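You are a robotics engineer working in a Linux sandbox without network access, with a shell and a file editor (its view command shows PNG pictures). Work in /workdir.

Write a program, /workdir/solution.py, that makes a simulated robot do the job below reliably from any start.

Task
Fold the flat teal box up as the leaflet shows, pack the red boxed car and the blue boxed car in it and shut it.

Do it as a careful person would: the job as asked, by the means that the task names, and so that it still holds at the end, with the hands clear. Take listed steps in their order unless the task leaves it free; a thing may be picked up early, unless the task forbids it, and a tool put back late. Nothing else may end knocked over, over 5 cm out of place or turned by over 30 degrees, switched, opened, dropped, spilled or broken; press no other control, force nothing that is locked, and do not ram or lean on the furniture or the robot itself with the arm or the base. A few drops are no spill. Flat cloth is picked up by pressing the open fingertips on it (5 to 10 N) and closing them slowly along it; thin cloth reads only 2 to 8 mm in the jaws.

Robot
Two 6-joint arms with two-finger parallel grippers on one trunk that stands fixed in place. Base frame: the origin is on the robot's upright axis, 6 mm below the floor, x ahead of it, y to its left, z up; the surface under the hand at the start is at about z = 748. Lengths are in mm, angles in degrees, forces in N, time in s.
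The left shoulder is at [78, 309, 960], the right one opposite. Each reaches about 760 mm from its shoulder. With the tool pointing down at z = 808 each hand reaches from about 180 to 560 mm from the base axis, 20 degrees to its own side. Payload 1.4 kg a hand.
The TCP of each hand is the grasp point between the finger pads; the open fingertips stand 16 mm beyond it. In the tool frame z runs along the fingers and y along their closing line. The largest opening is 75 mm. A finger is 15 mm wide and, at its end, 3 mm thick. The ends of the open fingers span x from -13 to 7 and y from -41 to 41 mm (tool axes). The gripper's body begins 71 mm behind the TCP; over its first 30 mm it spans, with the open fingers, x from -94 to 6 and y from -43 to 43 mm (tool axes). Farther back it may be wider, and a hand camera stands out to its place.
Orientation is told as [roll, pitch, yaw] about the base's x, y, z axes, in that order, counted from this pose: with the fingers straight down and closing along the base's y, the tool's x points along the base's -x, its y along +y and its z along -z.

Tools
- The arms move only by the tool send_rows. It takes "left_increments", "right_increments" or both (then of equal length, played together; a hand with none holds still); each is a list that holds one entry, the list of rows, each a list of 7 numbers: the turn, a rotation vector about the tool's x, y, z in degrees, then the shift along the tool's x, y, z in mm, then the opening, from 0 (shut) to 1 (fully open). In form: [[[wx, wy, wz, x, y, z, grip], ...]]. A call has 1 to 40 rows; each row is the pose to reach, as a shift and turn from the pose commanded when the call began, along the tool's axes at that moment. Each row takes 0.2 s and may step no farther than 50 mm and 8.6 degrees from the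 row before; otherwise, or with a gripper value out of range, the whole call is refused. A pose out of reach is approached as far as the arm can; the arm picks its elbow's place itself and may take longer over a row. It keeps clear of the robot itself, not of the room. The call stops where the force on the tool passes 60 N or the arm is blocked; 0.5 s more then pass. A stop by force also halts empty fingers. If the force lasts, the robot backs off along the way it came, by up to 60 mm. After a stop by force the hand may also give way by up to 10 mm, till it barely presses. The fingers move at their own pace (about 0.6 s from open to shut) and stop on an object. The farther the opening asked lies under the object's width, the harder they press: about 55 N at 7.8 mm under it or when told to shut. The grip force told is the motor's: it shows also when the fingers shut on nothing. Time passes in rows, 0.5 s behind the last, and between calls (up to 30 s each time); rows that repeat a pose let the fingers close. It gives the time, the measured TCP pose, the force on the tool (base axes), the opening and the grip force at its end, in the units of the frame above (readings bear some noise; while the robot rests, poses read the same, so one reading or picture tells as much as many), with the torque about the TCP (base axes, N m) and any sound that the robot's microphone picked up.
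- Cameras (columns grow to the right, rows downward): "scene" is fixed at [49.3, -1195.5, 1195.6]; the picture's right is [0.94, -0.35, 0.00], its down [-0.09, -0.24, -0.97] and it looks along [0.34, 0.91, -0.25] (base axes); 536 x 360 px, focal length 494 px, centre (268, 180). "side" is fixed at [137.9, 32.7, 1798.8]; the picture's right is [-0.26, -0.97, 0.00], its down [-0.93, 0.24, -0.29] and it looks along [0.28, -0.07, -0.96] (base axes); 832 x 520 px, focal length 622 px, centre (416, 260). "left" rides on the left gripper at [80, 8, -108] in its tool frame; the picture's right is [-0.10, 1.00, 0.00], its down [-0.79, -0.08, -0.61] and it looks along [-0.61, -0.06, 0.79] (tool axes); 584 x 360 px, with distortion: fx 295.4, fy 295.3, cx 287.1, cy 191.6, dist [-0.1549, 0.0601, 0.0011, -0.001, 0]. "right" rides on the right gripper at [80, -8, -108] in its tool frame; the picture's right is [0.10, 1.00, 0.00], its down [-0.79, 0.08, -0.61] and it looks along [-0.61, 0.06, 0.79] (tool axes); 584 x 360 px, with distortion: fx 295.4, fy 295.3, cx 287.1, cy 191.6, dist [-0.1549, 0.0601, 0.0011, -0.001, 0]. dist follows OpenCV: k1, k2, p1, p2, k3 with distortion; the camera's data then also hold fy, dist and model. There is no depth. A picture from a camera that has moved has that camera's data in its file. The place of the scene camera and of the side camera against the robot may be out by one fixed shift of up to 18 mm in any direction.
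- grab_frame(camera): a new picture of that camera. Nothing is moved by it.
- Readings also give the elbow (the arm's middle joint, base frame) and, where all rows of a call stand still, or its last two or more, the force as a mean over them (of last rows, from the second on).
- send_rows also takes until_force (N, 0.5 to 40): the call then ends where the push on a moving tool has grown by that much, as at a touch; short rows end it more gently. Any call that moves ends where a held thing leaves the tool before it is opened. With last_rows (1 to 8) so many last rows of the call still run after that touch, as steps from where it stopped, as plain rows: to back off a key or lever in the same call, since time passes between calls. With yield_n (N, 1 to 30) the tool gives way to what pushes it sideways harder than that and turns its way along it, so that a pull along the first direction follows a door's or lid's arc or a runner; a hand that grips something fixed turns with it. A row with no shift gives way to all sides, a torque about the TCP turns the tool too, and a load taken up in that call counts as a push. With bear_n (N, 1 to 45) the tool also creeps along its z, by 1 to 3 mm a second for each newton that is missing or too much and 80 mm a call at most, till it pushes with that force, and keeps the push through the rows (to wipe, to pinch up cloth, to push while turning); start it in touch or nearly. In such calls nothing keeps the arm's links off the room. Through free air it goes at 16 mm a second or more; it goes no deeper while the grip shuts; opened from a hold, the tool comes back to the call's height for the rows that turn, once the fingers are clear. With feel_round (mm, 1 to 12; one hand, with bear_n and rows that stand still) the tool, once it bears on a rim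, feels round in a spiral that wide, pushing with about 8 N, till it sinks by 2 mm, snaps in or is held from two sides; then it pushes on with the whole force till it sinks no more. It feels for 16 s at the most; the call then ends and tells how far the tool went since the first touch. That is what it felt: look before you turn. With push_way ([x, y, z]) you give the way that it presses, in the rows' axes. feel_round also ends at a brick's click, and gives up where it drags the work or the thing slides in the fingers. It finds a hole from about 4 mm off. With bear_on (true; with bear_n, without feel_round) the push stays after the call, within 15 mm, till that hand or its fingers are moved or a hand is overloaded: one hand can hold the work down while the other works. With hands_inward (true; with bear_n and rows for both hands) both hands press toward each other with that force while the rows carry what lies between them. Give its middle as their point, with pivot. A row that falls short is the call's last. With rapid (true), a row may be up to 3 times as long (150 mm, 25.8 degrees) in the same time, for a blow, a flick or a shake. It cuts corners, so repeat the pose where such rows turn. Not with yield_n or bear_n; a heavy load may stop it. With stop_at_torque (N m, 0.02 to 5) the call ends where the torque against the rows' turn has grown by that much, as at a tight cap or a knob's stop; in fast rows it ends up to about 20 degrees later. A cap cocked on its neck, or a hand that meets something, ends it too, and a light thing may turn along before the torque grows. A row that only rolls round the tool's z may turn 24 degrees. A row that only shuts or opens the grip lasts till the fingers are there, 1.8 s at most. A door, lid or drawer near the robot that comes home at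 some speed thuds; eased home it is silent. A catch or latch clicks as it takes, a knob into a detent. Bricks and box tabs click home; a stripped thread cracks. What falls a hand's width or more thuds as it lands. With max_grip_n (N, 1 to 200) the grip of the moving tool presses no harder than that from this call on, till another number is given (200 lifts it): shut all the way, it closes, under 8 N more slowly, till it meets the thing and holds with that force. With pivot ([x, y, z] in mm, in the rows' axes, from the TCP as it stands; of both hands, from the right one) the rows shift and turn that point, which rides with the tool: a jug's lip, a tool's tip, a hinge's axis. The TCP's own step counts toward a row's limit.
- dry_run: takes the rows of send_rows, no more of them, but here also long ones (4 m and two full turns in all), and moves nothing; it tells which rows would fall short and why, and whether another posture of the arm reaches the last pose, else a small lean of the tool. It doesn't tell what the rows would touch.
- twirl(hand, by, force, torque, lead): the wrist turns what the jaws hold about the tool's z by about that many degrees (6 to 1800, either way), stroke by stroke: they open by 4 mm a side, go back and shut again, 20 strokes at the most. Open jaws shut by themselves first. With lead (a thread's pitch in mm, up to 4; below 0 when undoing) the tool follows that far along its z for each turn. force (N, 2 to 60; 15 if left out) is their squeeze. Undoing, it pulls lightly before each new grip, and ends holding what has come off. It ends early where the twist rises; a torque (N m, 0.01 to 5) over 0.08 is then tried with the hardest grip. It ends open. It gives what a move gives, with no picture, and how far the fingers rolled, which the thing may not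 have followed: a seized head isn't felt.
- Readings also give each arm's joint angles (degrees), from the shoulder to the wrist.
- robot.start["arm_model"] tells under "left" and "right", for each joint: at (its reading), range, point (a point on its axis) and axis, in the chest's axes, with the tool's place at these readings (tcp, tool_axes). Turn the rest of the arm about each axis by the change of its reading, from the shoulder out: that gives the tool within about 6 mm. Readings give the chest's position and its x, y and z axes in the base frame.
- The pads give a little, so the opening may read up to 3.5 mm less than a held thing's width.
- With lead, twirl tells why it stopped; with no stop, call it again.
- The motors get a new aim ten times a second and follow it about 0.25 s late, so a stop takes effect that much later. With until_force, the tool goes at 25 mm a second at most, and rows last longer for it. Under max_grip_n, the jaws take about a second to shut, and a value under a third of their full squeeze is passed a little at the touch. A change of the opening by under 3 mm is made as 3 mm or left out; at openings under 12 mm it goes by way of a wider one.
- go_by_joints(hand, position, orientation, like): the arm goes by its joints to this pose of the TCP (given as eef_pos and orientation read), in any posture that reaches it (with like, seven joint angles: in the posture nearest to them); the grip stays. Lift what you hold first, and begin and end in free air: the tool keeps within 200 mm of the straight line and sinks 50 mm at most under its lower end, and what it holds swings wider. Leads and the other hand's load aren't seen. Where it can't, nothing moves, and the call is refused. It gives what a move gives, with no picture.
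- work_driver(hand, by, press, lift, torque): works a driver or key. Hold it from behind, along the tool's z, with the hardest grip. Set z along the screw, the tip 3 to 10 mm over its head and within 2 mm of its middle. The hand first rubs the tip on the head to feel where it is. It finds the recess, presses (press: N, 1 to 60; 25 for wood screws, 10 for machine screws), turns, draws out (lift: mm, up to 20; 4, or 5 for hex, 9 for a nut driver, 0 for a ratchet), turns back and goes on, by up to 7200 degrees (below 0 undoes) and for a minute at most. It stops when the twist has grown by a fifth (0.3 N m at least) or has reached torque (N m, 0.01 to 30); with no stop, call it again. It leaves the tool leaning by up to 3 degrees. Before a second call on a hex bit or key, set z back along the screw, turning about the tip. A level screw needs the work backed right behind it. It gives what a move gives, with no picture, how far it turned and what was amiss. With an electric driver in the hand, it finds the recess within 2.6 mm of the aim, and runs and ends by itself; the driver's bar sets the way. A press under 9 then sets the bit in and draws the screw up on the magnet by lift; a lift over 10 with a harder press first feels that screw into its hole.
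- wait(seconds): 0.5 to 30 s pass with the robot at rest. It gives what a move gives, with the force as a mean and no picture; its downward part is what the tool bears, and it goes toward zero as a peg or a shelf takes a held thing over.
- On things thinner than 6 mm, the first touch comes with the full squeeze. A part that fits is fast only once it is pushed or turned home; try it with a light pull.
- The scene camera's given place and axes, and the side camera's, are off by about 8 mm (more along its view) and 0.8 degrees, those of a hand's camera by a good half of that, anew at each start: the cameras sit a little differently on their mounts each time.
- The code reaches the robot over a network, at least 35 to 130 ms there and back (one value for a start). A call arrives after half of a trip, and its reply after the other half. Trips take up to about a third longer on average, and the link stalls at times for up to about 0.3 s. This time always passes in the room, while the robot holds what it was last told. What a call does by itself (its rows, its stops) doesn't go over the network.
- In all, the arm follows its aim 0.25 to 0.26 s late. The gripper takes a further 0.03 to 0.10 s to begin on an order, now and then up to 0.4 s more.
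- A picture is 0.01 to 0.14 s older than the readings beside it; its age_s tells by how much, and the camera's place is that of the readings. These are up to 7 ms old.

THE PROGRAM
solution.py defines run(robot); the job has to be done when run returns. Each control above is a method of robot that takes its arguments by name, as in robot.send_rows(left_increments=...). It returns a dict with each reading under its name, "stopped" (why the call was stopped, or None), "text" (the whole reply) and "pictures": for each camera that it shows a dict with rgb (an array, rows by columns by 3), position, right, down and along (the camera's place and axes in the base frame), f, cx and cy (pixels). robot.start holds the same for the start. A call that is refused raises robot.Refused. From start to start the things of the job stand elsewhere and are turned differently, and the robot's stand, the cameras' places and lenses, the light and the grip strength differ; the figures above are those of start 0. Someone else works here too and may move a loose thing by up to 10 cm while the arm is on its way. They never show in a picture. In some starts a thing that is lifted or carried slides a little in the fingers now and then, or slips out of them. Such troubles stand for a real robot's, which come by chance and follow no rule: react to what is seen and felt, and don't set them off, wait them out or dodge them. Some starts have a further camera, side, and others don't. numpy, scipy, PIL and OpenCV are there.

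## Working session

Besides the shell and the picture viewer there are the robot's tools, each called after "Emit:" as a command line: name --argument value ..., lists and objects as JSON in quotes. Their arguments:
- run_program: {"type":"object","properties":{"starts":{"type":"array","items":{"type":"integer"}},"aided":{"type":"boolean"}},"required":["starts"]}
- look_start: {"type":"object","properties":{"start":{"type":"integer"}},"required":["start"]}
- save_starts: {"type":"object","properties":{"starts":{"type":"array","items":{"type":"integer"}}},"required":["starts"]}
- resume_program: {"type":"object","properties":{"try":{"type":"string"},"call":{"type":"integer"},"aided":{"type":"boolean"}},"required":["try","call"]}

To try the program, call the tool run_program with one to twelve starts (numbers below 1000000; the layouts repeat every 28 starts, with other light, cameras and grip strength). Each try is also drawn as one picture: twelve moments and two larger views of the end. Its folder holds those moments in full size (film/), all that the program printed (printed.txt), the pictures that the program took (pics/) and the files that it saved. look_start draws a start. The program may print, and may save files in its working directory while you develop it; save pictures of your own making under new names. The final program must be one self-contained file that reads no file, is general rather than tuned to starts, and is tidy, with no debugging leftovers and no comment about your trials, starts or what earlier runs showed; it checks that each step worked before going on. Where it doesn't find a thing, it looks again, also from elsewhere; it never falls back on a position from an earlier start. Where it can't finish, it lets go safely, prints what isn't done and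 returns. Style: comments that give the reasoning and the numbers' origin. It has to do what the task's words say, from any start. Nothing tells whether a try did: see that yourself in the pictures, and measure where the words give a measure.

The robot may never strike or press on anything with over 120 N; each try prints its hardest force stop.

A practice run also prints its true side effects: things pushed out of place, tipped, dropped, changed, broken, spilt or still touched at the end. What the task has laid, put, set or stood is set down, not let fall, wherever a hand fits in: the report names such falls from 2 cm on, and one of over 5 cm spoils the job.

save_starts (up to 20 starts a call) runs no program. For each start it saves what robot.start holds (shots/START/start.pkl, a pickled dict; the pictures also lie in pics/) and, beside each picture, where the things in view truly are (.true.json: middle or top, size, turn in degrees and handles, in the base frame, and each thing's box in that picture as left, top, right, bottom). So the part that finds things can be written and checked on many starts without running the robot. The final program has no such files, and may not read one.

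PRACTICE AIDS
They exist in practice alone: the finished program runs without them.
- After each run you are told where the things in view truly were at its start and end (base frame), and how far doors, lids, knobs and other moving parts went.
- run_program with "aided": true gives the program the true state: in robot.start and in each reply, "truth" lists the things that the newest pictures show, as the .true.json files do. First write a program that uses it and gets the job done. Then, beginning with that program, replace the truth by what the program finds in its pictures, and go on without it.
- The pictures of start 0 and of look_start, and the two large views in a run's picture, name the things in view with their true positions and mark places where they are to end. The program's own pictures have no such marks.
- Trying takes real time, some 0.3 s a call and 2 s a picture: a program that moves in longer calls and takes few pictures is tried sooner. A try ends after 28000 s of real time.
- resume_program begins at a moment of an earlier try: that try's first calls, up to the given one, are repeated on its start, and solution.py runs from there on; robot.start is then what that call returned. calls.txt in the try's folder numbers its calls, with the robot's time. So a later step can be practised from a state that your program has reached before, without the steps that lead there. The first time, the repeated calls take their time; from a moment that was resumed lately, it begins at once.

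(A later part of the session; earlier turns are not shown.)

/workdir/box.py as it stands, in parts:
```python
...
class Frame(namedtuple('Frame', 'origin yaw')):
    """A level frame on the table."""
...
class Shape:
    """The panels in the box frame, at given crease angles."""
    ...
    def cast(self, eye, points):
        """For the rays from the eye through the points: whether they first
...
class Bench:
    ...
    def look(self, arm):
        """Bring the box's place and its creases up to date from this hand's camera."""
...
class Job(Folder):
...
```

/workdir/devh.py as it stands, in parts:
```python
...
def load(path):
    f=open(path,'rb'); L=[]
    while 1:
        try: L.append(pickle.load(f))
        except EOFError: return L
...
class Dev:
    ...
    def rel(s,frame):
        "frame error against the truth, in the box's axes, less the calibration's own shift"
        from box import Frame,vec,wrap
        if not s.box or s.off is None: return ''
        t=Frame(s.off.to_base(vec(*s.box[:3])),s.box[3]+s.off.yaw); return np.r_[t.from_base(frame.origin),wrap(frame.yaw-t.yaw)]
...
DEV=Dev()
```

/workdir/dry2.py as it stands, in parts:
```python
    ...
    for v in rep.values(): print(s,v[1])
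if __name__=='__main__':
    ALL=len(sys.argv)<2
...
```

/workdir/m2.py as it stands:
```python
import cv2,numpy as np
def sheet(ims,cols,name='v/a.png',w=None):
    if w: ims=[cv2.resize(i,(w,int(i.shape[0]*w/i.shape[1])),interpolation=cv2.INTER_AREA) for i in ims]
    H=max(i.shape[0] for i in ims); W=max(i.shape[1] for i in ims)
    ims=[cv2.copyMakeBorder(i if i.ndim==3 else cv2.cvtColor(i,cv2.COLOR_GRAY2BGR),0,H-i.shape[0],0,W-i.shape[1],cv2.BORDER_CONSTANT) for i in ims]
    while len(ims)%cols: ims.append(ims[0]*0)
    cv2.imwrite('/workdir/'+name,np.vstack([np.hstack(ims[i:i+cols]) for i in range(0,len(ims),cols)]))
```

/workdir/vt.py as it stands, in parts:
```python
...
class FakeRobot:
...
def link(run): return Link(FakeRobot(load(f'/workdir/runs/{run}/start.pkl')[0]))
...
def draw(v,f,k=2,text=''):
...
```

Emit:
run_program --starts '[15,0,101,102]' --aided true

```text
start 15: the program ran to its end; ended at 444 s after 217 calls; force stops 0; side effects: car box right side is still touched; car box right back ear is still touched; car box roll is still touched; car box inner is still touched; picture: runs/062_start15/film.png
truly, at the start (base frame, mm): flat teal box middle [441.0, 126.0, 743.0], turned -82.0 degrees; boxed car middle [302.0, 301.0, 755.0], turned -27.0 degrees; flat teal box inside top [442.0, 126.0, 744.0], turned -82.0 degrees; boxed car middle [479.0, -92.0, 755.0], turned 3.0 degrees; carburetor middle [378.0, -335.0, 754.0], turned -85.0 degrees; flat teal box left front ear middle [335.0, 210.0, 743.0], turned to -0.0 degrees (shut 90.0, open 0.0); flat teal box left side middle [427.0, 223.0, 743.0], turned to 0.0 degrees (shut 90.0, open 0.0); crank pulley middle [377.0, -255.0, 750.0], turned -85.0 degrees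; flat teal box wall top middle [326.0, 110.0, 743.0], turned to -0.0 degrees (shut 90.0, open 0.0); flat teal box front wall middle [351.0, 114.0, 743.0], turned to -0.0 degrees (shut 90.0, open 0.0); flat teal box inner wall middle [302.0, 107.0, 743.0], turned to 0.0 degrees (shut 90.0, open 0.0); finned valve cover middle [488.0, -326.0, 751.0], turned -85.0 degrees; flat teal box left back ear middle [516.0, 235.0, 743.0], turned to 0.0 degrees (shut 90.0, open 0.0); intake manifold middle [486.0, -246.0, 753.0], turned -85.0 degrees; flat teal box right front ear middle [362.0, 16.0, 743.0], turned to -0.0 degrees (shut 90.0, open 0.0); flat teal box back wall middle [531.0, 138.0, 743.0], turned to -0.0 degrees (shut 90.0, open 0.0)
truly, at the end (base frame, mm): flat teal box middle [420.0, 12.0, 743.0], turned -142.0 degrees; boxed car middle [506.0, 206.0, 755.0], turned -1.0 degrees; flat teal box inside top [421.0, 10.0, 744.0], turned -142.0 degrees; boxed car middle [260.0, -252.0, 757.0], turned 90.0 degrees; flat teal box left front ear middle [421.0, 95.0, 768.0], turned to 91.8 degrees (shut 90.0, open 0.0); flat teal box front wall middle [377.0, 66.0, 765.0], turned to 90.6 degrees (shut 90.0, open 0.0); flat teal box wall top middle [378.0, 65.0, 789.0], turned to 16.5 degrees (shut 90.0, open 0.0); flat teal box right side middle [360.0, -35.0, 765.0], turned to 92.1 degrees (shut 90.0, open 0.0); flat teal box inner wall middle [383.0, 58.0, 812.0], turned to 5.0 degrees (shut 90.0, open 0.0); flat teal box right back ear middle [416.0, -106.0, 764.0], turned to -0.3 degrees (shut 90.0, open 0.0); flat teal box right front ear middle [341.0, 33.0, 763.0], turned to 90.2 degrees (shut 90.0, open 0.0); flat teal box left side middle [482.0, 61.0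, 764.0], turned to 80.9 degrees (shut 90.0, open 0.0); flat teal box back wall middle [476.0, -59.0, 743.0], turned to 0.3 degrees (shut 90.0, open 0.0); flat teal box right lid wing middle [462.0, -183.0, 745.0], turned to 1.5 degrees (shut 90.0, open 0.0); flat teal box lid middle [529.0, -126.0, 744.0], turned to 0.6 degrees (shut 90.0, open 0.0); flat teal box left back ear middle [545.0, -1.0, 762.0], turned to -26.4 degrees (shut 90.0, open 0.0)
truly, parts that move: flat teal box left front ear turns from 90 (shut) to 0 (open) degrees: -0 at the start, -47.1 to 152.1 on the way, 91.8 at the end; flat teal box left side turns from 90 (shut) to 0 (open) degrees: 0 at the start, 0 to 152.3 on the way, 80.9 at the end; flat teal box wall top turns from 90 (shut) to 0 (open) degrees: -0 at the start, -0 to 23.5 on the way, 16.5 at the end; flat teal box front wall turns from 90 (shut) to 0 (open) degrees: -0 at the start, -0 to 90.8 on the way, 90.6 at the end; flat teal box inner wall turns from 90 (shut) to 0 (open) degrees: 0 at the start, 0 to 10.1 on the way, 5 at the end; flat teal box left back ear turns from 90 (shut) to 0 (open) degrees: 0 at the start, -47.1 to 0.2 on the way, -26.4 at the end; flat teal box right front ear turns from 90 (shut) to 0 (open) degrees: -0 at the start, -0 to 141.9 on the way, 90.2 at the end; flat teal box back wall turns from 90 (shut) to 0 (open) degrees: -0 at the start, -0.2 to 3 on the way, 0.3 at the end
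3 the inner wall does not lie against the front wall ['fold_front:1611', 'roll_inner_wall:1448', 'expect:872']

start 0: the program ran to its end; ended at 359 s after 189 calls; force stops 0; side effects: none; picture: runs/062_start0/film.png
truly, at the start (base frame, mm): flat teal box middle [366.0, -64.0, 747.0], turned -62.0 degrees; boxed car middle [387.0, 179.0, 760.0], turned -87.0 degrees; flat teal box inside top [367.0, -63.0, 749.0], turned -62.0 degrees; boxed car middle [489.0, -230.0, 760.0], turned -131.0 degrees; square mast middle [350.0, 336.0, 830.0], turned -86.0 degrees; crank pulley middle [318.0, -469.0, 755.0], turned -86.0 degrees; carburetor middle [319.0, -549.0, 758.0], turned -86.0 degrees; start tree base middle [333.0, 505.0, 766.0], turned -86.0 degrees; knurled top nut middle [192.0, 440.0, 757.0], turned -176.0 degrees; block battery middle [207.0, 366.0, 756.0], turned -86.0 degrees; white lamp pod middle [182.0, 529.0, 758.0], turned -86.0 degrees; battery cover middle [213.0, 286.0, 759.0], turned -86.0 degrees; intake manifold middle [428.0, -461.0, 758.0], turned -86.0 degrees; finned valve cover middle [429.0, -541.0, 755.0], turned -86.0 degrees; start tree leaflet middle [531.0, 519.0, 879.0], turned -86.0 degrees; flat teal box right front ear middle [330.0, -194.0, 747.0], turned to -0.0 degrees (shut 90.0, open 0.0)
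truly, at the end (base frame, mm): flat teal box middle [417.0, 27.0, 748.0], turned -137.0 degrees; boxed car middle [499.0, 216.0, 760.0], turned 1.0 degrees; flat teal box inside top [418.0, 25.0, 749.0], turned -137.0 degrees; boxed car middle [264.0, -248.0, 760.0], turned -89.0 degrees; flat teal box wall top middle [372.0, 75.0, 791.0], turned to 79.5 degrees (shut 90.0, open 0.0); flat teal box inner wall middle [375.0, 73.0, 771.0], turned to 99.4 degrees (shut 90.0, open 0.0); flat teal box front wall middle [370.0, 78.0, 769.0], turned to 89.4 degrees (shut 90.0, open 0.0); flat teal box right front ear middle [335.0, 42.0, 770.0], turned to 89.5 degrees (shut 90.0, open 0.0); flat teal box left front ear middle [409.0, 109.0, 769.0], turned to 89.5 degrees (shut 90.0, open 0.0); flat teal box right side middle [360.0, -25.0, 769.0], turned to 88.7 degrees (shut 90.0, open 0.0); flat teal box left side middle [473.0, 78.0, 769.0], turned to 89.8 degrees (shut 90.0, open 0.0); square mast middle [350.0, 336.0, 830.0], turned -86.0 degrees; flat teal box back wall middle [478.0, -40.0, 748.0], turned to -0.2 degrees (shut 90.0, open 0.0); flat teal box right back ear middle [421.0, -92.0, 769.0], turned to -0.4 degrees (shut 90.0, open 0.0); flat teal box left back ear middle [541.0, 24.0, 769.0], turned to -34.1 degrees (shut 90.0, open 0.0); battery cover middle [213.0, 286.0, 759.0], turned -86.0 degrees
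truly, parts that move: flat teal box right front ear turns from 90 (shut) to 0 (open) degrees: -0 at the start, -0 to 146 on the way, 89.5 at the end; flat teal box inner wall turns from 90 (shut) to 0 (open) degrees: 0 at the start, 0 to 121.9 on the way, 99.4 at the end; flat teal box right side turns from 90 (shut) to 0 (open) degrees: 0 at the start, 0 to 124.6 on the way, 88.7 at the end; flat teal box wall top turns from 90 (shut) to 0 (open) degrees: -0 at the start, -0 to 96 on the way, 79.5 at the end; flat teal box front wall turns from 90 (shut) to 0 (open) degrees: -0 at the start, -0 to 90.7 on the way, 89.4 at the end; flat teal box left back ear turns from 90 (shut) to 0 (open) degrees: 0 at the start, -56.7 to 0.1 on the way, -34.1 at the end; flat teal box left side turns from 90 (shut) to 0 (open) degrees: 0 at the start, 0 to 154.9 on the way, 89.8 at the end; flat teal box left lid wing turns from 90 (shut) to 0 (open) degrees: 0 at the start, 0 to 0 on the way, 0 at the end
3 the box does not look as it should ['fold_front:1612', 'lock_tabs:1470', 'hover:976']

start 101: the program ran to its end; ended at 361 s after 189 calls; force stops 0; side effects: car box front is still touched; car box right side is still touched; car box left front ear is still touched; car box inner is still touched; picture: runs/062_start101/film.png
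truly, at the start (base frame, mm): flat teal box middle [339.0, -50.0, 749.0], turned -84.0 degrees; boxed car middle [398.0, 164.0, 761.0], turned 133.0 degrees; flat teal box inside top [341.0, -50.0, 750.0], turned -84.0 degrees; boxed car middle [265.0, -247.0, 761.0], turned 58.0 degrees; square mast middle [322.0, 385.0, 830.0], turned -85.0 degrees; block battery middle [180.0, 414.0, 758.0], turned -85.0 degrees; start tree base middle [304.0, 554.0, 767.0], turned -85.0 degrees; knurled top nut middle [164.0, 488.0, 758.0], turned -175.0 degrees; battery cover middle [186.0, 334.0, 760.0], turned -85.0 degrees; flat teal box right side middle [349.0, -148.0, 749.0], turned to 0.0 degrees (shut 90.0, open 0.0); flat teal box right front ear middle [256.0, -157.0, 749.0], turned to -0.0 degrees (shut 90.0, open 0.0); white lamp pod middle [153.0, 577.0, 759.0], turned -85.0 degrees; start tree leaflet middle [502.0, 570.0, 880.0], turned -85.0 degrees; flat teal box front wall middle [249.0, -59.0, 749.0], turned to -0.0 degrees (shut 90.0, open 0.0); flat teal box wall top middle [224.0, -62.0, 749.0], turned to -0.0 degrees (shut 90.0, open 0.0); flat teal box right back ear middle [438.0, -138.0, 749.0], turned to 0.0 degrees (shut 90.0, open 0.0)
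truly, at the end (base frame, mm): flat teal box middle [408.0, 38.0, 749.0], turned -138.0 degrees; boxed car middle [488.0, 227.0, 761.0], turned -179.0 degrees; flat teal box inside top [409.0, 37.0, 750.0], turned -138.0 degrees; boxed car middle [260.0, -244.0, 761.0], turned 90.0 degrees; flat teal box left front ear middle [404.0, 123.0, 776.0], turned to 89.3 degrees (shut 90.0, open 0.0); flat teal box wall top middle [361.0, 89.0, 795.0], turned to 5.8 degrees (shut 90.0, open 0.0); flat teal box front wall middle [361.0, 89.0, 770.0], turned to 89.5 degrees (shut 90.0, open 0.0); flat teal box right side middle [351.0, -13.0, 770.0], turned to 91.3 degrees (shut 90.0, open 0.0); flat teal box inner wall middle [363.0, 87.0, 820.0], turned to 0.8 degrees (shut 90.0, open 0.0); flat teal box right back ear middle [412.0, -80.0, 770.0], turned to -0.6 degrees (shut 90.0, open 0.0); flat teal box right front ear middle [327.0, 54.0, 770.0], turned to 89.6 degrees (shut 90.0, open 0.0); flat teal box left side middle [468.0, 92.0, 770.0], turned to 77.9 degrees (shut 90.0, open 0.0); flat teal box back wall middle [469.0, -29.0, 749.0], turned to -0.0 degrees (shut 90.0, open 0.0); flat teal box right lid wing middle [463.0, -154.0, 749.0], turned to 1.4 degrees (shut 90.0, open 0.0); flat teal box lid middle [526.0, -93.0, 749.0], turned to 0.1 degrees (shut 90.0, open 0.0); flat teal box left back ear middle [534.0, 35.0, 767.0], turned to -26.4 degrees (shut 90.0, open 0.0)
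truly, parts that move: flat teal box right side turns from 90 (shut) to 0 (open) degrees: 0 at the start, 0 to 132 on the way, 91.3 at the end; flat teal box right front ear turns from 90 (shut) to 0 (open) degrees: -0 at the start, -0 to 144.7 on the way, 89.6 at the end; flat teal box front wall turns from 90 (shut) to 0 (open) degrees: -0 at the start, -0 to 90.7 on the way, 89.5 at the end; flat teal box wall top turns from 90 (shut) to 0 (open) degrees: -0 at the start, -0 to 69.2 on the way, 5.8 at the end; flat teal box right back ear turns from 90 (shut) to 0 (open) degrees: 0 at the start, -0.6 to 0.1 on the way, -0.6 at the end; flat teal box left side turns from 90 (shut) to 0 (open) degrees: 0 at the start, 0 to 159.7 on the way, 77.9 at the end; flat teal box left back ear turns from 90 (shut) to 0 (open) degrees: 0 at the start, -74.6 to 0.2 on the way, -26.4 at the end; flat teal box left front ear turns from 90 (shut) to 0 (open) degrees: -0 at the start, -74.7 to 144 on the way, 89.3 at the end
3 the inner wall does not lie against the front wall ['fold_front:1611', 'roll_inner_wall:1448', 'expect:872']

start 102: the program ran to its end; ended at 379 s after 188 calls; force stops 0; side effects: none; picture: runs/062_start102/film.png
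truly, at the start (base frame, mm): flat teal box middle [418.0, 56.0, 733.0], turned -90.0 degrees; boxed car middle [300.0, 221.0, 746.0], turned 164.0 degrees; flat teal box inside top [420.0, 56.0, 735.0], turned -90.0 degrees; boxed car middle [359.0, -218.0, 747.0], turned 114.0 degrees; flat teal box left front ear middle [326.0, 155.0, 733.0], turned to -0.0 degrees (shut 90.0, open 0.0); flat teal box left side middle [419.0, 154.0, 733.0], turned to 0.0 degrees (shut 90.0, open 0.0); carburetor middle [288.0, -371.0, 745.0], turned -97.0 degrees; flat teal box front wall middle [327.0, 57.0, 733.0], turned to -0.0 degrees (shut 90.0, open 0.0); flat teal box wall top middle [302.0, 57.0, 733.0], turned to -0.0 degrees (shut 90.0, open 0.0); flat teal box inner wall middle [278.0, 57.0, 733.0], turned to 0.0 degrees (shut 90.0, open 0.0); finned valve cover middle [397.0, -384.0, 741.0], turned -97.0 degrees; flat teal box left back ear middle [509.0, 154.0, 733.0], turned to 0.0 degrees (shut 90.0, open 0.0); crank pulley middle [302.0, -292.0, 740.0], turned -97.0 degrees; intake manifold middle [411.0, -305.0, 745.0], turned -97.0 degrees; flat teal box back wall middle [509.0, 56.0, 733.0], turned to -0.0 degrees (shut 90.0, open 0.0); flat teal box right front ear middle [325.0, -41.0, 733.0], turned to -0.0 degrees (shut 90.0, open 0.0)
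truly, at the end (base frame, mm): flat teal box middle [402.0, 46.0, 734.0], turned -141.0 degrees; boxed car middle [492.0, 211.0, 746.0], turned -179.0 degrees; flat teal box inside top [403.0, 45.0, 735.0], turned -141.0 degrees; boxed car middle [250.0, -251.0, 748.0], turned -91.0 degrees; flat teal box inner wall middle [356.0, 102.0, 781.0], turned to 63.5 degrees (shut 90.0, open 0.0); flat teal box right front ear middle [317.0, 67.0, 758.0], turned to 81.7 degrees (shut 90.0, open 0.0); flat teal box wall top middle [342.0, 119.0, 772.0], turned to 47.3 degrees (shut 90.0, open 0.0); flat teal box right side middle [340.0, -4.0, 755.0], turned to 82.0 degrees (shut 90.0, open 0.0); flat teal box front wall middle [350.0, 109.0, 751.0], turned to 54.3 degrees (shut 90.0, open 0.0); flat teal box left front ear middle [398.0, 132.0, 757.0], turned to 84.3 degrees (shut 90.0, open 0.0); flat teal box left side middle [462.0, 96.0, 755.0], turned to 85.7 degrees (shut 90.0, open 0.0); flat teal box right back ear middle [397.0, -74.0, 755.0], turned to -0.6 degrees (shut 90.0, open 0.0); flat teal box back wall middle [459.0, -24.0, 734.0], turned to 0.1 degrees (shut 90.0, open 0.0); flat teal box left back ear middle [526.0, 35.0, 754.0], turned to -25.0 degrees (shut 90.0, open 0.0); flat teal box lid middle [513.0, -90.0, 734.0], turned to -0.2 degrees (shut 90.0, open 0.0); flat teal box right lid wing middle [447.0, -148.0, 734.0], turned to 1.4 degrees (shut 90.0, open 0.0)
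truly, parts that move: flat teal box left front ear turns from 90 (shut) to 0 (open) degrees: -0 at the start, -40.8 to 154.6 on the way, 84.3 at the end; flat teal box left side turns from 90 (shut) to 0 (open) degrees: 0 at the start, 0 to 150.2 on the way, 85.7 at the end; flat teal box front wall turns from 90 (shut) to 0 (open) degrees: -0 at the start, -0 to 90.7 on the way, 54.3 at the end; flat teal box wall top turns from 90 (shut) to 0 (open) degrees: -0 at the start, -0 to 91.4 on the way, 47.3 at the end; flat teal box inner wall turns from 90 (shut) to 0 (open) degrees: 0 at the start, 0 to 118.3 on the way, 63.5 at the end; flat teal box left back ear turns from 90 (shut) to 0 (open) degrees: 0 at the start, -40.7 to 0.1 on the way, -25 at the end; flat teal box back wall turns from 90 (shut) to 0 (open) degrees: -0 at the start, -0.4 to 3 on the way, 0.1 at the end; flat teal box right front ear turns from 90 (shut) to 0 (open) degrees: -0 at the start, -0 to 145.4 on the way, 81.7 at the end
3 the box has left its place ['fold_front:1612', 'lock_tabs:1470', 'hover:978']
```

```bash
cd /workdir && for s in 15 0 101 102; do echo == $s; grep -E " open \[" runs/062_start$s/dev.txt | awk '{printf "%s ",$NF}'; echo; sed -n '/tipped/,$p' runs/062_start$s/dev.txt | cut -c1-170; done
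```

```text
== 15
g0 g0 0> RS23 RS51 RS67 0> LS23 LS52 LS66 
198 412s tipped [ 41.6 -74.2  31.1] 2.0 g58 <414 19 768 -49 14> BW3 LID12 RS78
199 415s under [-139.8   24.2   16.6] 0.0 g42  
200 417s down [ 37.1 -74.5  15.8] 2.0 g58 <415 17 756 -51 9> FW12 IW5 LID2 RS87 WT6
202 422s upright [-94.   25.7  73.3] 0.0 g43 <417 15 743 -51 0> BW0 FW61 LFE83 LS82 RFE89 RS92
204 425s shove 3.0 lag -5.2 [-64.2  25.   83.3] [-58.2  29.5  86.3] 0.0 g43  FW87 LFE89
205 426s shove 2.0 lag 2.8 [-48.4  25.   77.6] [-53.   26.8  76.4] 0.0 g42  FW91 IW7 LFE91 WT9
206 427s shove 2.6 lag 2.3 [-48.4  25.   77.6] [-52.4  26.9  76.4] 0.0 g42  
207 428s shove 3.0 lag 5.1 [-37.5  25.   67.3] [-56.1  24.4  63.2] 0.0 g43  
208 429s shove 4.0 lag 2.9 [-37.5  25.   67.3] [-57.   24.8  60.2] 0.0 g43  
209 430s shove 4.6 lag 1.6 [-37.5  25.   67.3] [-57.2  25.   58.6] 0.0 g42  IW5
210 432s shove 4.9 lag 0.5 [-30.7  25.   51.3] [-58.8  24.9  50.4] 0.0 g43  IW9 WT13
212 436s opened [-58.4  24.2  30.2] 56.0 g0 <419 12 743 -51 0> IW4 WT8
213 437s 82 25 [-58.2  27.1  22.3] 39.7 g0 <419 12 743 -52 0> 
214 438s 82 42 [-62.8  26.9  18.6] 35.4 g0  WT12
215 440s 82 61 [-70.7  26.4  18.7] 28.9 g0  IW10 WT17
216 441s forward [-72.4  26.3  21.1] 28.6 g0 <420 12 743 -52 0> LFE93 WT24
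217 444s pinched [-62.7  31.   15.1] 0.0 g44  IW5 WT16
217 444s TROUBLE the inner wall does not lie against the front wall  
== 0
RS28 RS64 0> LS55 LS70 
158 307s tipped [ 42.3 -76.6  33.2] 2.0 g55 <414 26 773 -48 14> BW3 LID11 RS78
159 310s under [-140.7   23.8   17. ] 0.0 g42  
160 312s down [ 36.2 -75.1  18.1] 2.0 g55 <415 28 759 -49 7> FW13 IW6 LID2 RS86 RW2 WT7
162 318s upright [-95.1  23.6  72.8] 0.0 g42 <416 27 749 -49 1> BW1 FW63 LFE84 LID0 LS81 RFE89 RS92
164 320s shove 3.0 lag -5.4 [-64.2  25.   83.3] [-58.4  25.9  84.2] 0.0 g42  FW90 LFE90
165 321s shove 2.0 lag 3.2 [-48.4  25.   77.6] [-49.5  25.1  81.3] 0.0 g42  IW11 WT14
166 322s shove 2.6 lag 2.7 [-48.4  25.   77.6] [-49.1  25.2  81. ] 0.0 g42 <416 27 748 -49 1> 
167 323s shove 3.2 lag 2.4 [-48.4  25.   77.6] [-48.8  25.2  80.9] 0.0 g42  
168 324s shove 3.7 lag 1.8 [-37.5  25.   67.3] [-35.7  25.   70.3] 0.0 g43  IW13 LFE95 WT39
169 326s shove 4.0 lag 2.6 [-30.7  25.   51.3] [-28.6  24.8  54. ] 0.0 g42 <416 27 748 -49 0> LFE99 LS84 WT66
170 327s shove 4.5 lag 2.1 [-30.7  25.   51.3] [-28.6  25.2  53.5] 0.0 g42  
172 331s opened [-24.3  26.1  43.9] 55.8 g1 <416 27 747 -49 0> FW86 IW18 LFE91 LS87 WT81
173 332s 82 25 [-28.7  26.2  39.5] 40.8 g4 <416 27 748 -49 0> FW84 IW21 LFE89 WT86
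174 333s 82 42 [-32.7  24.9  32.5] 35.2 g0 <416 27 747 -49 0> IW27 LS90 WT92
175 334s 82 61 [-41.2  24.9  25.6] 27.5 g4  FW87 IW50 WT90
176 336s forward [-41.6  24.5  22.7] 27.5 g2  WT96
177 339s pinched [-56.   24.1  27.4] 8.5 g50 <416 28 748 -48 0> FW91 IW122 WT56
182 346s on [-74.6 -54.3  45.4] 0.0 g37 <416 27 750 -48 2> BW-1 WT59
183 349s pressed [-73.3 -62.6  35.1] 0.0 g38 <416 27 750 -47 2> 
184 350s let go [-71.3 -62.6  33.7] 0.0 g37 <417 27 748 -47 0> IW100 RS89 WT79
185 354s NOTE ['heard: click, click']
185 354s locked [-52.5 -66.1  84. ] 0.0 g38  
189 359s look r 0.69/27 [ 1.4 19.9 -1.  -1. ] FW?90/89~2.9 WT90/80~3.0 IW90/99~3.0
189 359s TROUBLE the box does not look as it should  
== 101
RS27 RS68 0> LS47 LS68 
171 329s tipped [ 43.  -72.   33.7] 2.1 g50 <408 38 775 -48 15> BW3 LID12 RS78
172 331s under [-139.5   24.3   17.3] 0.0 g35  
173 334s down [ 37.3 -70.4  18.3] 2.1 g50 <409 39 762 -49 9> FW12 IW6 LID2 RS87 RW2 WT7
175 339s upright [-94.8  24.2  73.6] 0.0 g35 <411 37 750 -49 1> BW0 FW62 LFE83 LID0 LS80 RFE89 RS92
177 341s shove 3.0 lag -5.0 [-64.2  25.   83.3] [-58.3  27.7  86.4] 0.0 g36 <411 37 749 -49 0> FW88 LFE89
178 343s shove 2.0 lag 2.8 [-48.4  25.   77.6] [-51.3  26.6  78.6] 0.0 g35  FW91 IW9 LFE91 WT11
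179 344s shove 2.6 lag 2.4 [-48.4  25.   77.6] [-50.7  26.6  78.6] 0.0 g35 <411 36 749 -49 0> 
180 345s shove 3.1 lag 4.2 [-37.5  25.   67.3] [-38.3  26.2  71.6] 0.0 g35  IW13 LFE94 WT31
181 346s shove 3.9 lag 1.9 [-37.5  25.   67.3] [-36.5  26.   70. ] 0.0 g36  WT35
182 348s shove 4.3 lag 0.2 [-30.7  25.   51.3] [-27.5  26.5  51.7] 0.0 g35  LFE99 LS85 WT69
184 352s opened [-42.   26.6  30.9] 55.6 g0 <411 37 749 -49 0> FW51 IW1 LFE85 LS87 WT43
185 354s 82 25 [-42.1  28.7  21.9] 39.5 g0 <411 36 749 -49 0> FW54
186 355s 82 42 [-46.5  28.7  15.1] 35.7 g0  FW55
187 356s 82 61 [-53.5  27.4  12.4] 29.0 g0  FW64 LS81
188 357s forward [-53.3  26.4  14.2] 29.0 g0  FW66
189 360s pinched [-59.5  25.2  19.1] 5.2 g50 <408 38 749 -48 0> FW90 LBE-26 LFE89 LS78 WT6
189 360s TROUBLE the inner wall does not lie against the front wall  
== 102
RS30 RS70 LS29 LS67 
156 321s tipped [ 41.  -79.6  31.1] 2.0 g58 <401 19 760 -50 15> BW3 LID12 RS80
157 324s under [-140.    25.5   17.7] 0.0 g45  
158 326s down [ 35.2 -78.   15.9] 2.0 g58 <401 21 747 -51 8> FW13 IW6 LID2 RS88 RW2 WT7
160 332s upright [-94.9  25.1  73.1] 0.0 g44 <404 21 734 -51 1> BW1 FW63 IW4 LFE84 LID0 LS83 RFE89 RS92 WT5
162 334s shove 3.0 lag -4.4 [-64.2  25.   83.3] [-60.   27.   82.2] 0.0 g44  FW90 LFE90
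163 335s shove 2.1 lag 3.9 [-48.4  25.   77.6] [-51.3  25.7  80.2] 0.0 g44  IW10 WT13
164 336s shove 2.9 lag 2.9 [-48.4  25.   77.6] [-50.4  25.7  79.7] 0.0 g44 <404 20 734 -51 1> 
165 337s shove 3.5 lag 2.1 [-48.4  25.   77.6] [-49.6  25.7  79.4] 0.0 g45  
166 339s shove 3.9 lag 2.2 [-37.5  25.   67.3] [-37.6  25.7  69.7] 0.0 g44 <404 20 734 -51 0> IW13 LFE94 WT38
167 340s shove 4.3 lag 2.9 [-30.7  25.   51.3] [-30.2  25.6  54.3] 0.0 g44  LFE97 LS85 WT65
168 341s shove 4.9 lag 1.9 [-30.7  25.   51.3] [-30.3  25.8  53.3] 0.0 g44  
170 346s opened [-23.4  28.   43.8] 56.0 g1 <404 20 733 -50 0> FW85 IW18 LFE91 LS87 WT81
171 347s 82 25 [-28.2  28.6  40.4] 41.0 g3 <404 20 734 -50 0> IW21 WT84
172 348s 82 42 [-31.9  27.1  33.6] 36.0 g1 <404 20 733 -50 0> IW32 WT86
173 350s NOTE ['stopped in row 3 (left hand): the held thing left the tool; the commanded pose is now the measured one']
174 351s 82 61 [-46.7  27.4  19.7] 29.2 g1 <404 20 734 -50 0> FW88 IW66 LS89 WT90
175 353s forward [-43.2  28.2  14.6] 29.0 g0  
176 356s pinched [-56.8  28.3  17.6] 8.5 g38 <405 22 734 -49 0> FW90 IW118 WT61
181 364s on [-71.5 -56.1  47. ] 0.0 g42 <405 22 735 -49 1> 
182 366s pressed [-69.8 -61.7  41.4] 0.0 g42  RS90
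183 369s let go [-69.1 -61.8  40.2] 0.0 g42 <405 22 734 -49 0> IW106 RS88 WT69
184 372s locked [-50.8 -61.4 100.4] 0.0 g42  FW89 IW97
188 378s look r 0.79/46 [-20.4  -2.1  -1.    0.3] FW?90/54~3.0 WT90/47~3.0 IW90/64~3.0 LS90/86~2.3 LFE90/84~3.0 RS90/82~2.3 RFE90/82~3.0
188 378s TROUBLE the box has left its place <402 46 734 -51 0> FW54 IW64 LFE84 LS86 RFE82 RS82 WT47
```

```bash
cd /workdir && cat vt.py; ls runs/061_start0/pics | tail -12; ls runs/062_start0/pics | tail -3
```

```text
"""offline helpers for the vision code"""
import sys; sys.path.insert(0,'/workdir')
from box import *
from devh import *
from m2 import sheet
import time
class FakeRobot:
    def __init__(s,start): s.start=start
def link(run): return Link(FakeRobot(load(f'/workdir/runs/{run}/start.pkl')[0]))
LONG={'LS':'left wall','RS':'right wall','LFE':'left front ear','RFE':'right front ear','LBE':'left back ear','RBE':'right back ear','FW':'front wall','WT':'wall top','IW':'inner wall','BW':'back wall','LID':'lid','LW':'left wing','RW':'right wing','FL':'flap'}
def draw(v,f,k=2,text=''):
    im=cv2.resize(v.rgb[:,:,::-1].astype(np.uint8),None,fx=k,fy=k,interpolation=cv2.INTER_CUBIC)
    if f is not None:
        i,P,px,n,off,found=v.match(Shape(f.angles),f.axes,f.origin,2.5)
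        for p,o,g in zip(px,off,found): cv2.circle(im,tuple((((p+.5)*k-.5)*16).astype(int).tolist()),20,(255,255,255) if g and abs(o)<1.3 else (0,0,255),-1,cv2.LINE_AA,4)
    cs,_=cv2.findContours(cv2.resize(v.free.astype(np.uint8),None,fx=k,fy=k),1,1); cv2.drawContours(im,cs,-1,(255,0,255),1)
    cv2.putText(im,text,(5,int(345*k)),0,.55*k,(0,255,255),2)
    return im
215_left.json
215_left.png
223_right.json
223_right.png
229_right.json
229_right.png
233_right.json
233_right.png
239_right.json
239_right.png
243_right.json
243_right.png
196_left.png
225_right.json
225_right.png
```

```bash
cd /workdir && cat m2.py | head -20; cat > rl.py <<'E'
"""replay looks: rl.py run:n run:n ... -> v/rl.png"""
from vt import *
import box
def rebuild(run,L):
    job=Job(FakeRobot(load(f'/workdir/runs/{run}/start.pkl')[0]))
    for a,(q,w,e) in zip(job.arms,L['arms']): a.q,a.width,a.errors=q,w,e
    job.frame=Frame(*L['frame']); job.angles=dict(L['angles']); job.unsure=dict(L['unsure']); job.link.picture=lambda a:L['c']
    DEV.dry=True; DEV.box=L['box']; DEV.ang=L['ang']
    try: DEV.off=pickle.load(open(f'/workdir/runs/{run}/state_1.pkl','rb'))[3]
    except Exception:
        import glob; g=glob.glob(f'/workdir/runs/*_{run.split("_")[1]}/state_*.pkl'); DEV.off=pickle.load(open(sorted(g)[-1],'rb'))[3] if g else None
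    return job,job.arms[L['h']=='right']
def replay(run,L):
    job,arm=rebuild(run,L); got=[]
    DEV.look=lambda j,v,f,t:got.append((v,f))
    try: job.look(arm)
    except Trouble as e: pass
    return job,*got[-1]
if __name__=='__main__':
    ims=[]
    for a in sys.argv[1:]:
        run,n=a.split(':'); run=run if 'start' in run else run.replace('_','_start'); L=[l for l in load(f'/workdir/runs/{run}/looks.pkl') if l['n']==int(n)][-1]
        job,v,f=replay(run,L); ims.append(draw(v,f,1.3,f'{a} {f.share:.2f}/{f.found} {DEV.rel(f.frame)}'))
    ims+=[ims[0]*0]*(len(ims)%2 if len(ims)>1 else 0)
    cv2.imwrite('/workdir/v/rl.png',np.vstack([np.hstack(ims[i:i+2]) for i in range(0,len(ims),2)]))
E
python rl.py 061_0:180 062_0:189 062_102:188 061_0:196
```

```text
import cv2,numpy as np
def sheet(ims,cols,name='v/a.png',w=None):
    if w: ims=[cv2.resize(i,(w,int(i.shape[0]*w/i.shape[1])),interpolation=cv2.INTER_AREA) for i in ims]
    H=max(i.shape[0] for i in ims); W=max(i.shape[1] for i in ims)
    ims=[cv2.copyMakeBorder(i if i.ndim==3 else cv2.cvtColor(i,cv2.COLOR_GRAY2BGR),0,H-i.shape[0],0,W-i.shape[1],cv2.BORDER_CONSTANT) for i in ims]
    while len(ims)%cols: ims.append(ims[0]*0)
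    cv2.imwrite('/workdir/'+name,np.vstack([np.hstack(ims[i:i+cols]) for i in range(0,len(ims),cols)]))
```

View /workdir/v/rl.png

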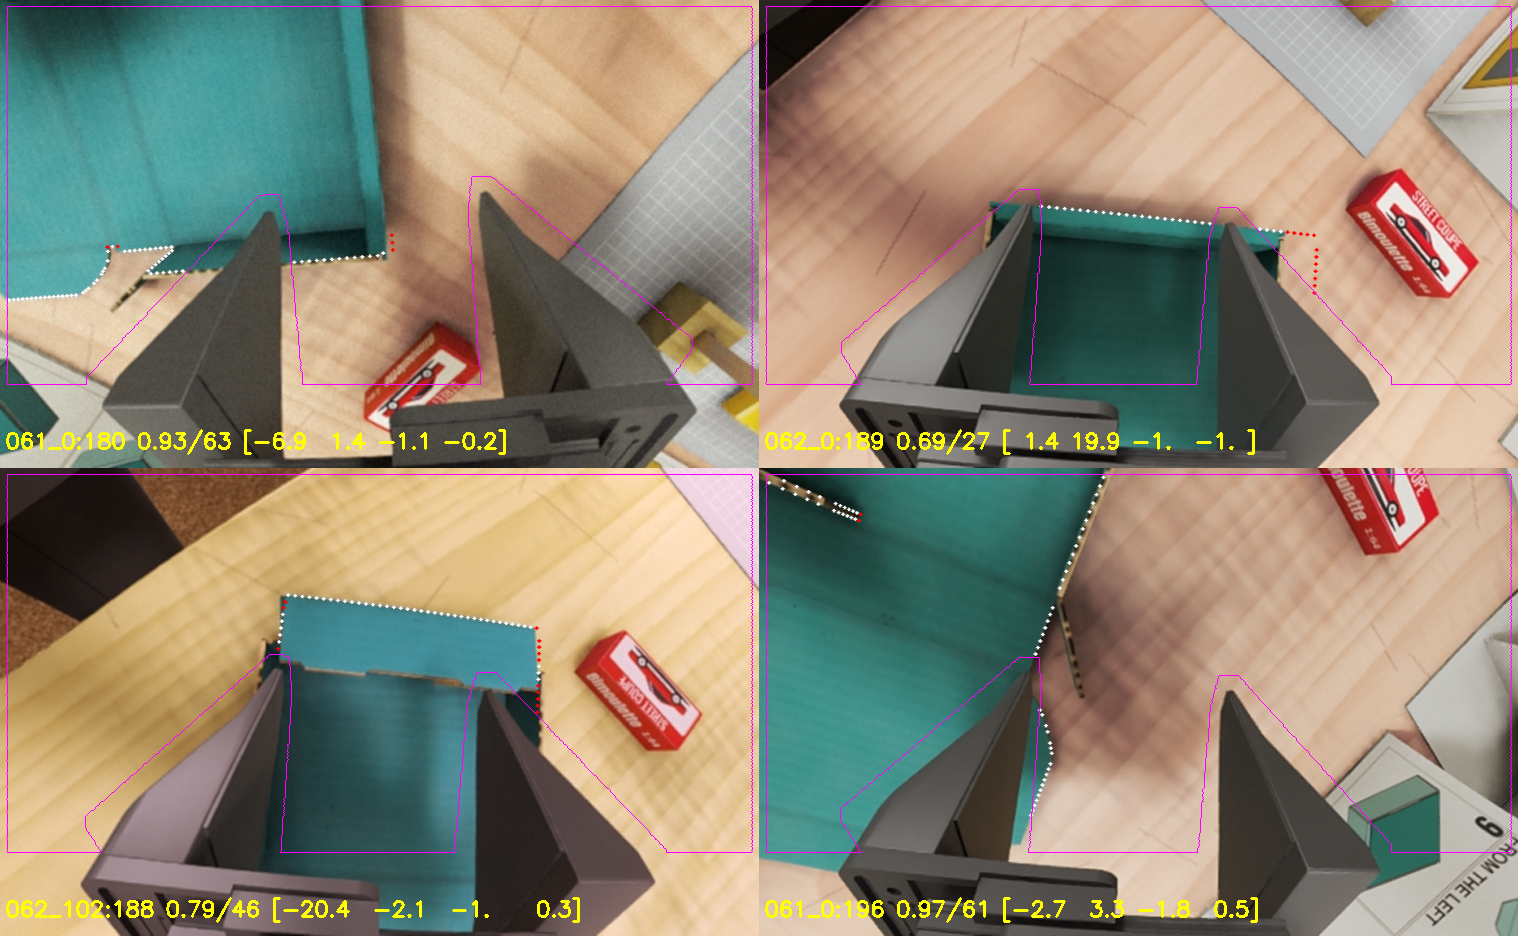

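```bash
cd /workdir && python - <<'E'
from rl import *
L=[l for l in load('runs/061_start0/looks.pkl') if l['n']==180][-1]
job,v,f=replay('061_start0',L); sh=Shape(f.angles); eye=(v.eye-f.origin)@f.axes; print(eye,{k:round(a,1) for k,a in f.angles.items() if a>5})
P=np.array([(u,0,44) for u in np.arange(-72,-66,.25)]); t,d=sh.cast(eye,P); print(np.c_[P[:,0],t,(eye+(P-eye)*d[:,None])[:,2]].T)
E
```

```text
[-71.2  -3.3 222.2] {'front wall': np.float64(90.0), 'wall top': np.float64(90.0), 'inner wall': np.float64(90.0), 'left wall': np.float64(89.3), 'left front ear': np.float64(90.0), 'right wall': np.float64(90.0), 'right front ear': np.float64(90.0)}
[[-72.  -71.8 -71.5 -71.2 -71.  -70.8 -70.5 -70.2 -70.  -69.8 -69.5 -69.2 -69.  -68.8 -68.5 -68.2 -68.  -67.8 -67.5 -67.2 -67.  -66.8 -66.5 -66.2]
 [  0.    0.    0.    0.    0.    0.    1.    1.    1.    1.    1.    1.    1.    1.    1.    1.    1.    1.    1.    1.    1.    1.    1.    1. ]
 [ -inf  -inf  -inf  -inf  -inf  -inf  31.6  44.5  44.5  44.5  44.5  44.5  44.5  46.   46.   46.   46.   46.   46.   46.   46.   46.   46.   46. ]]
```

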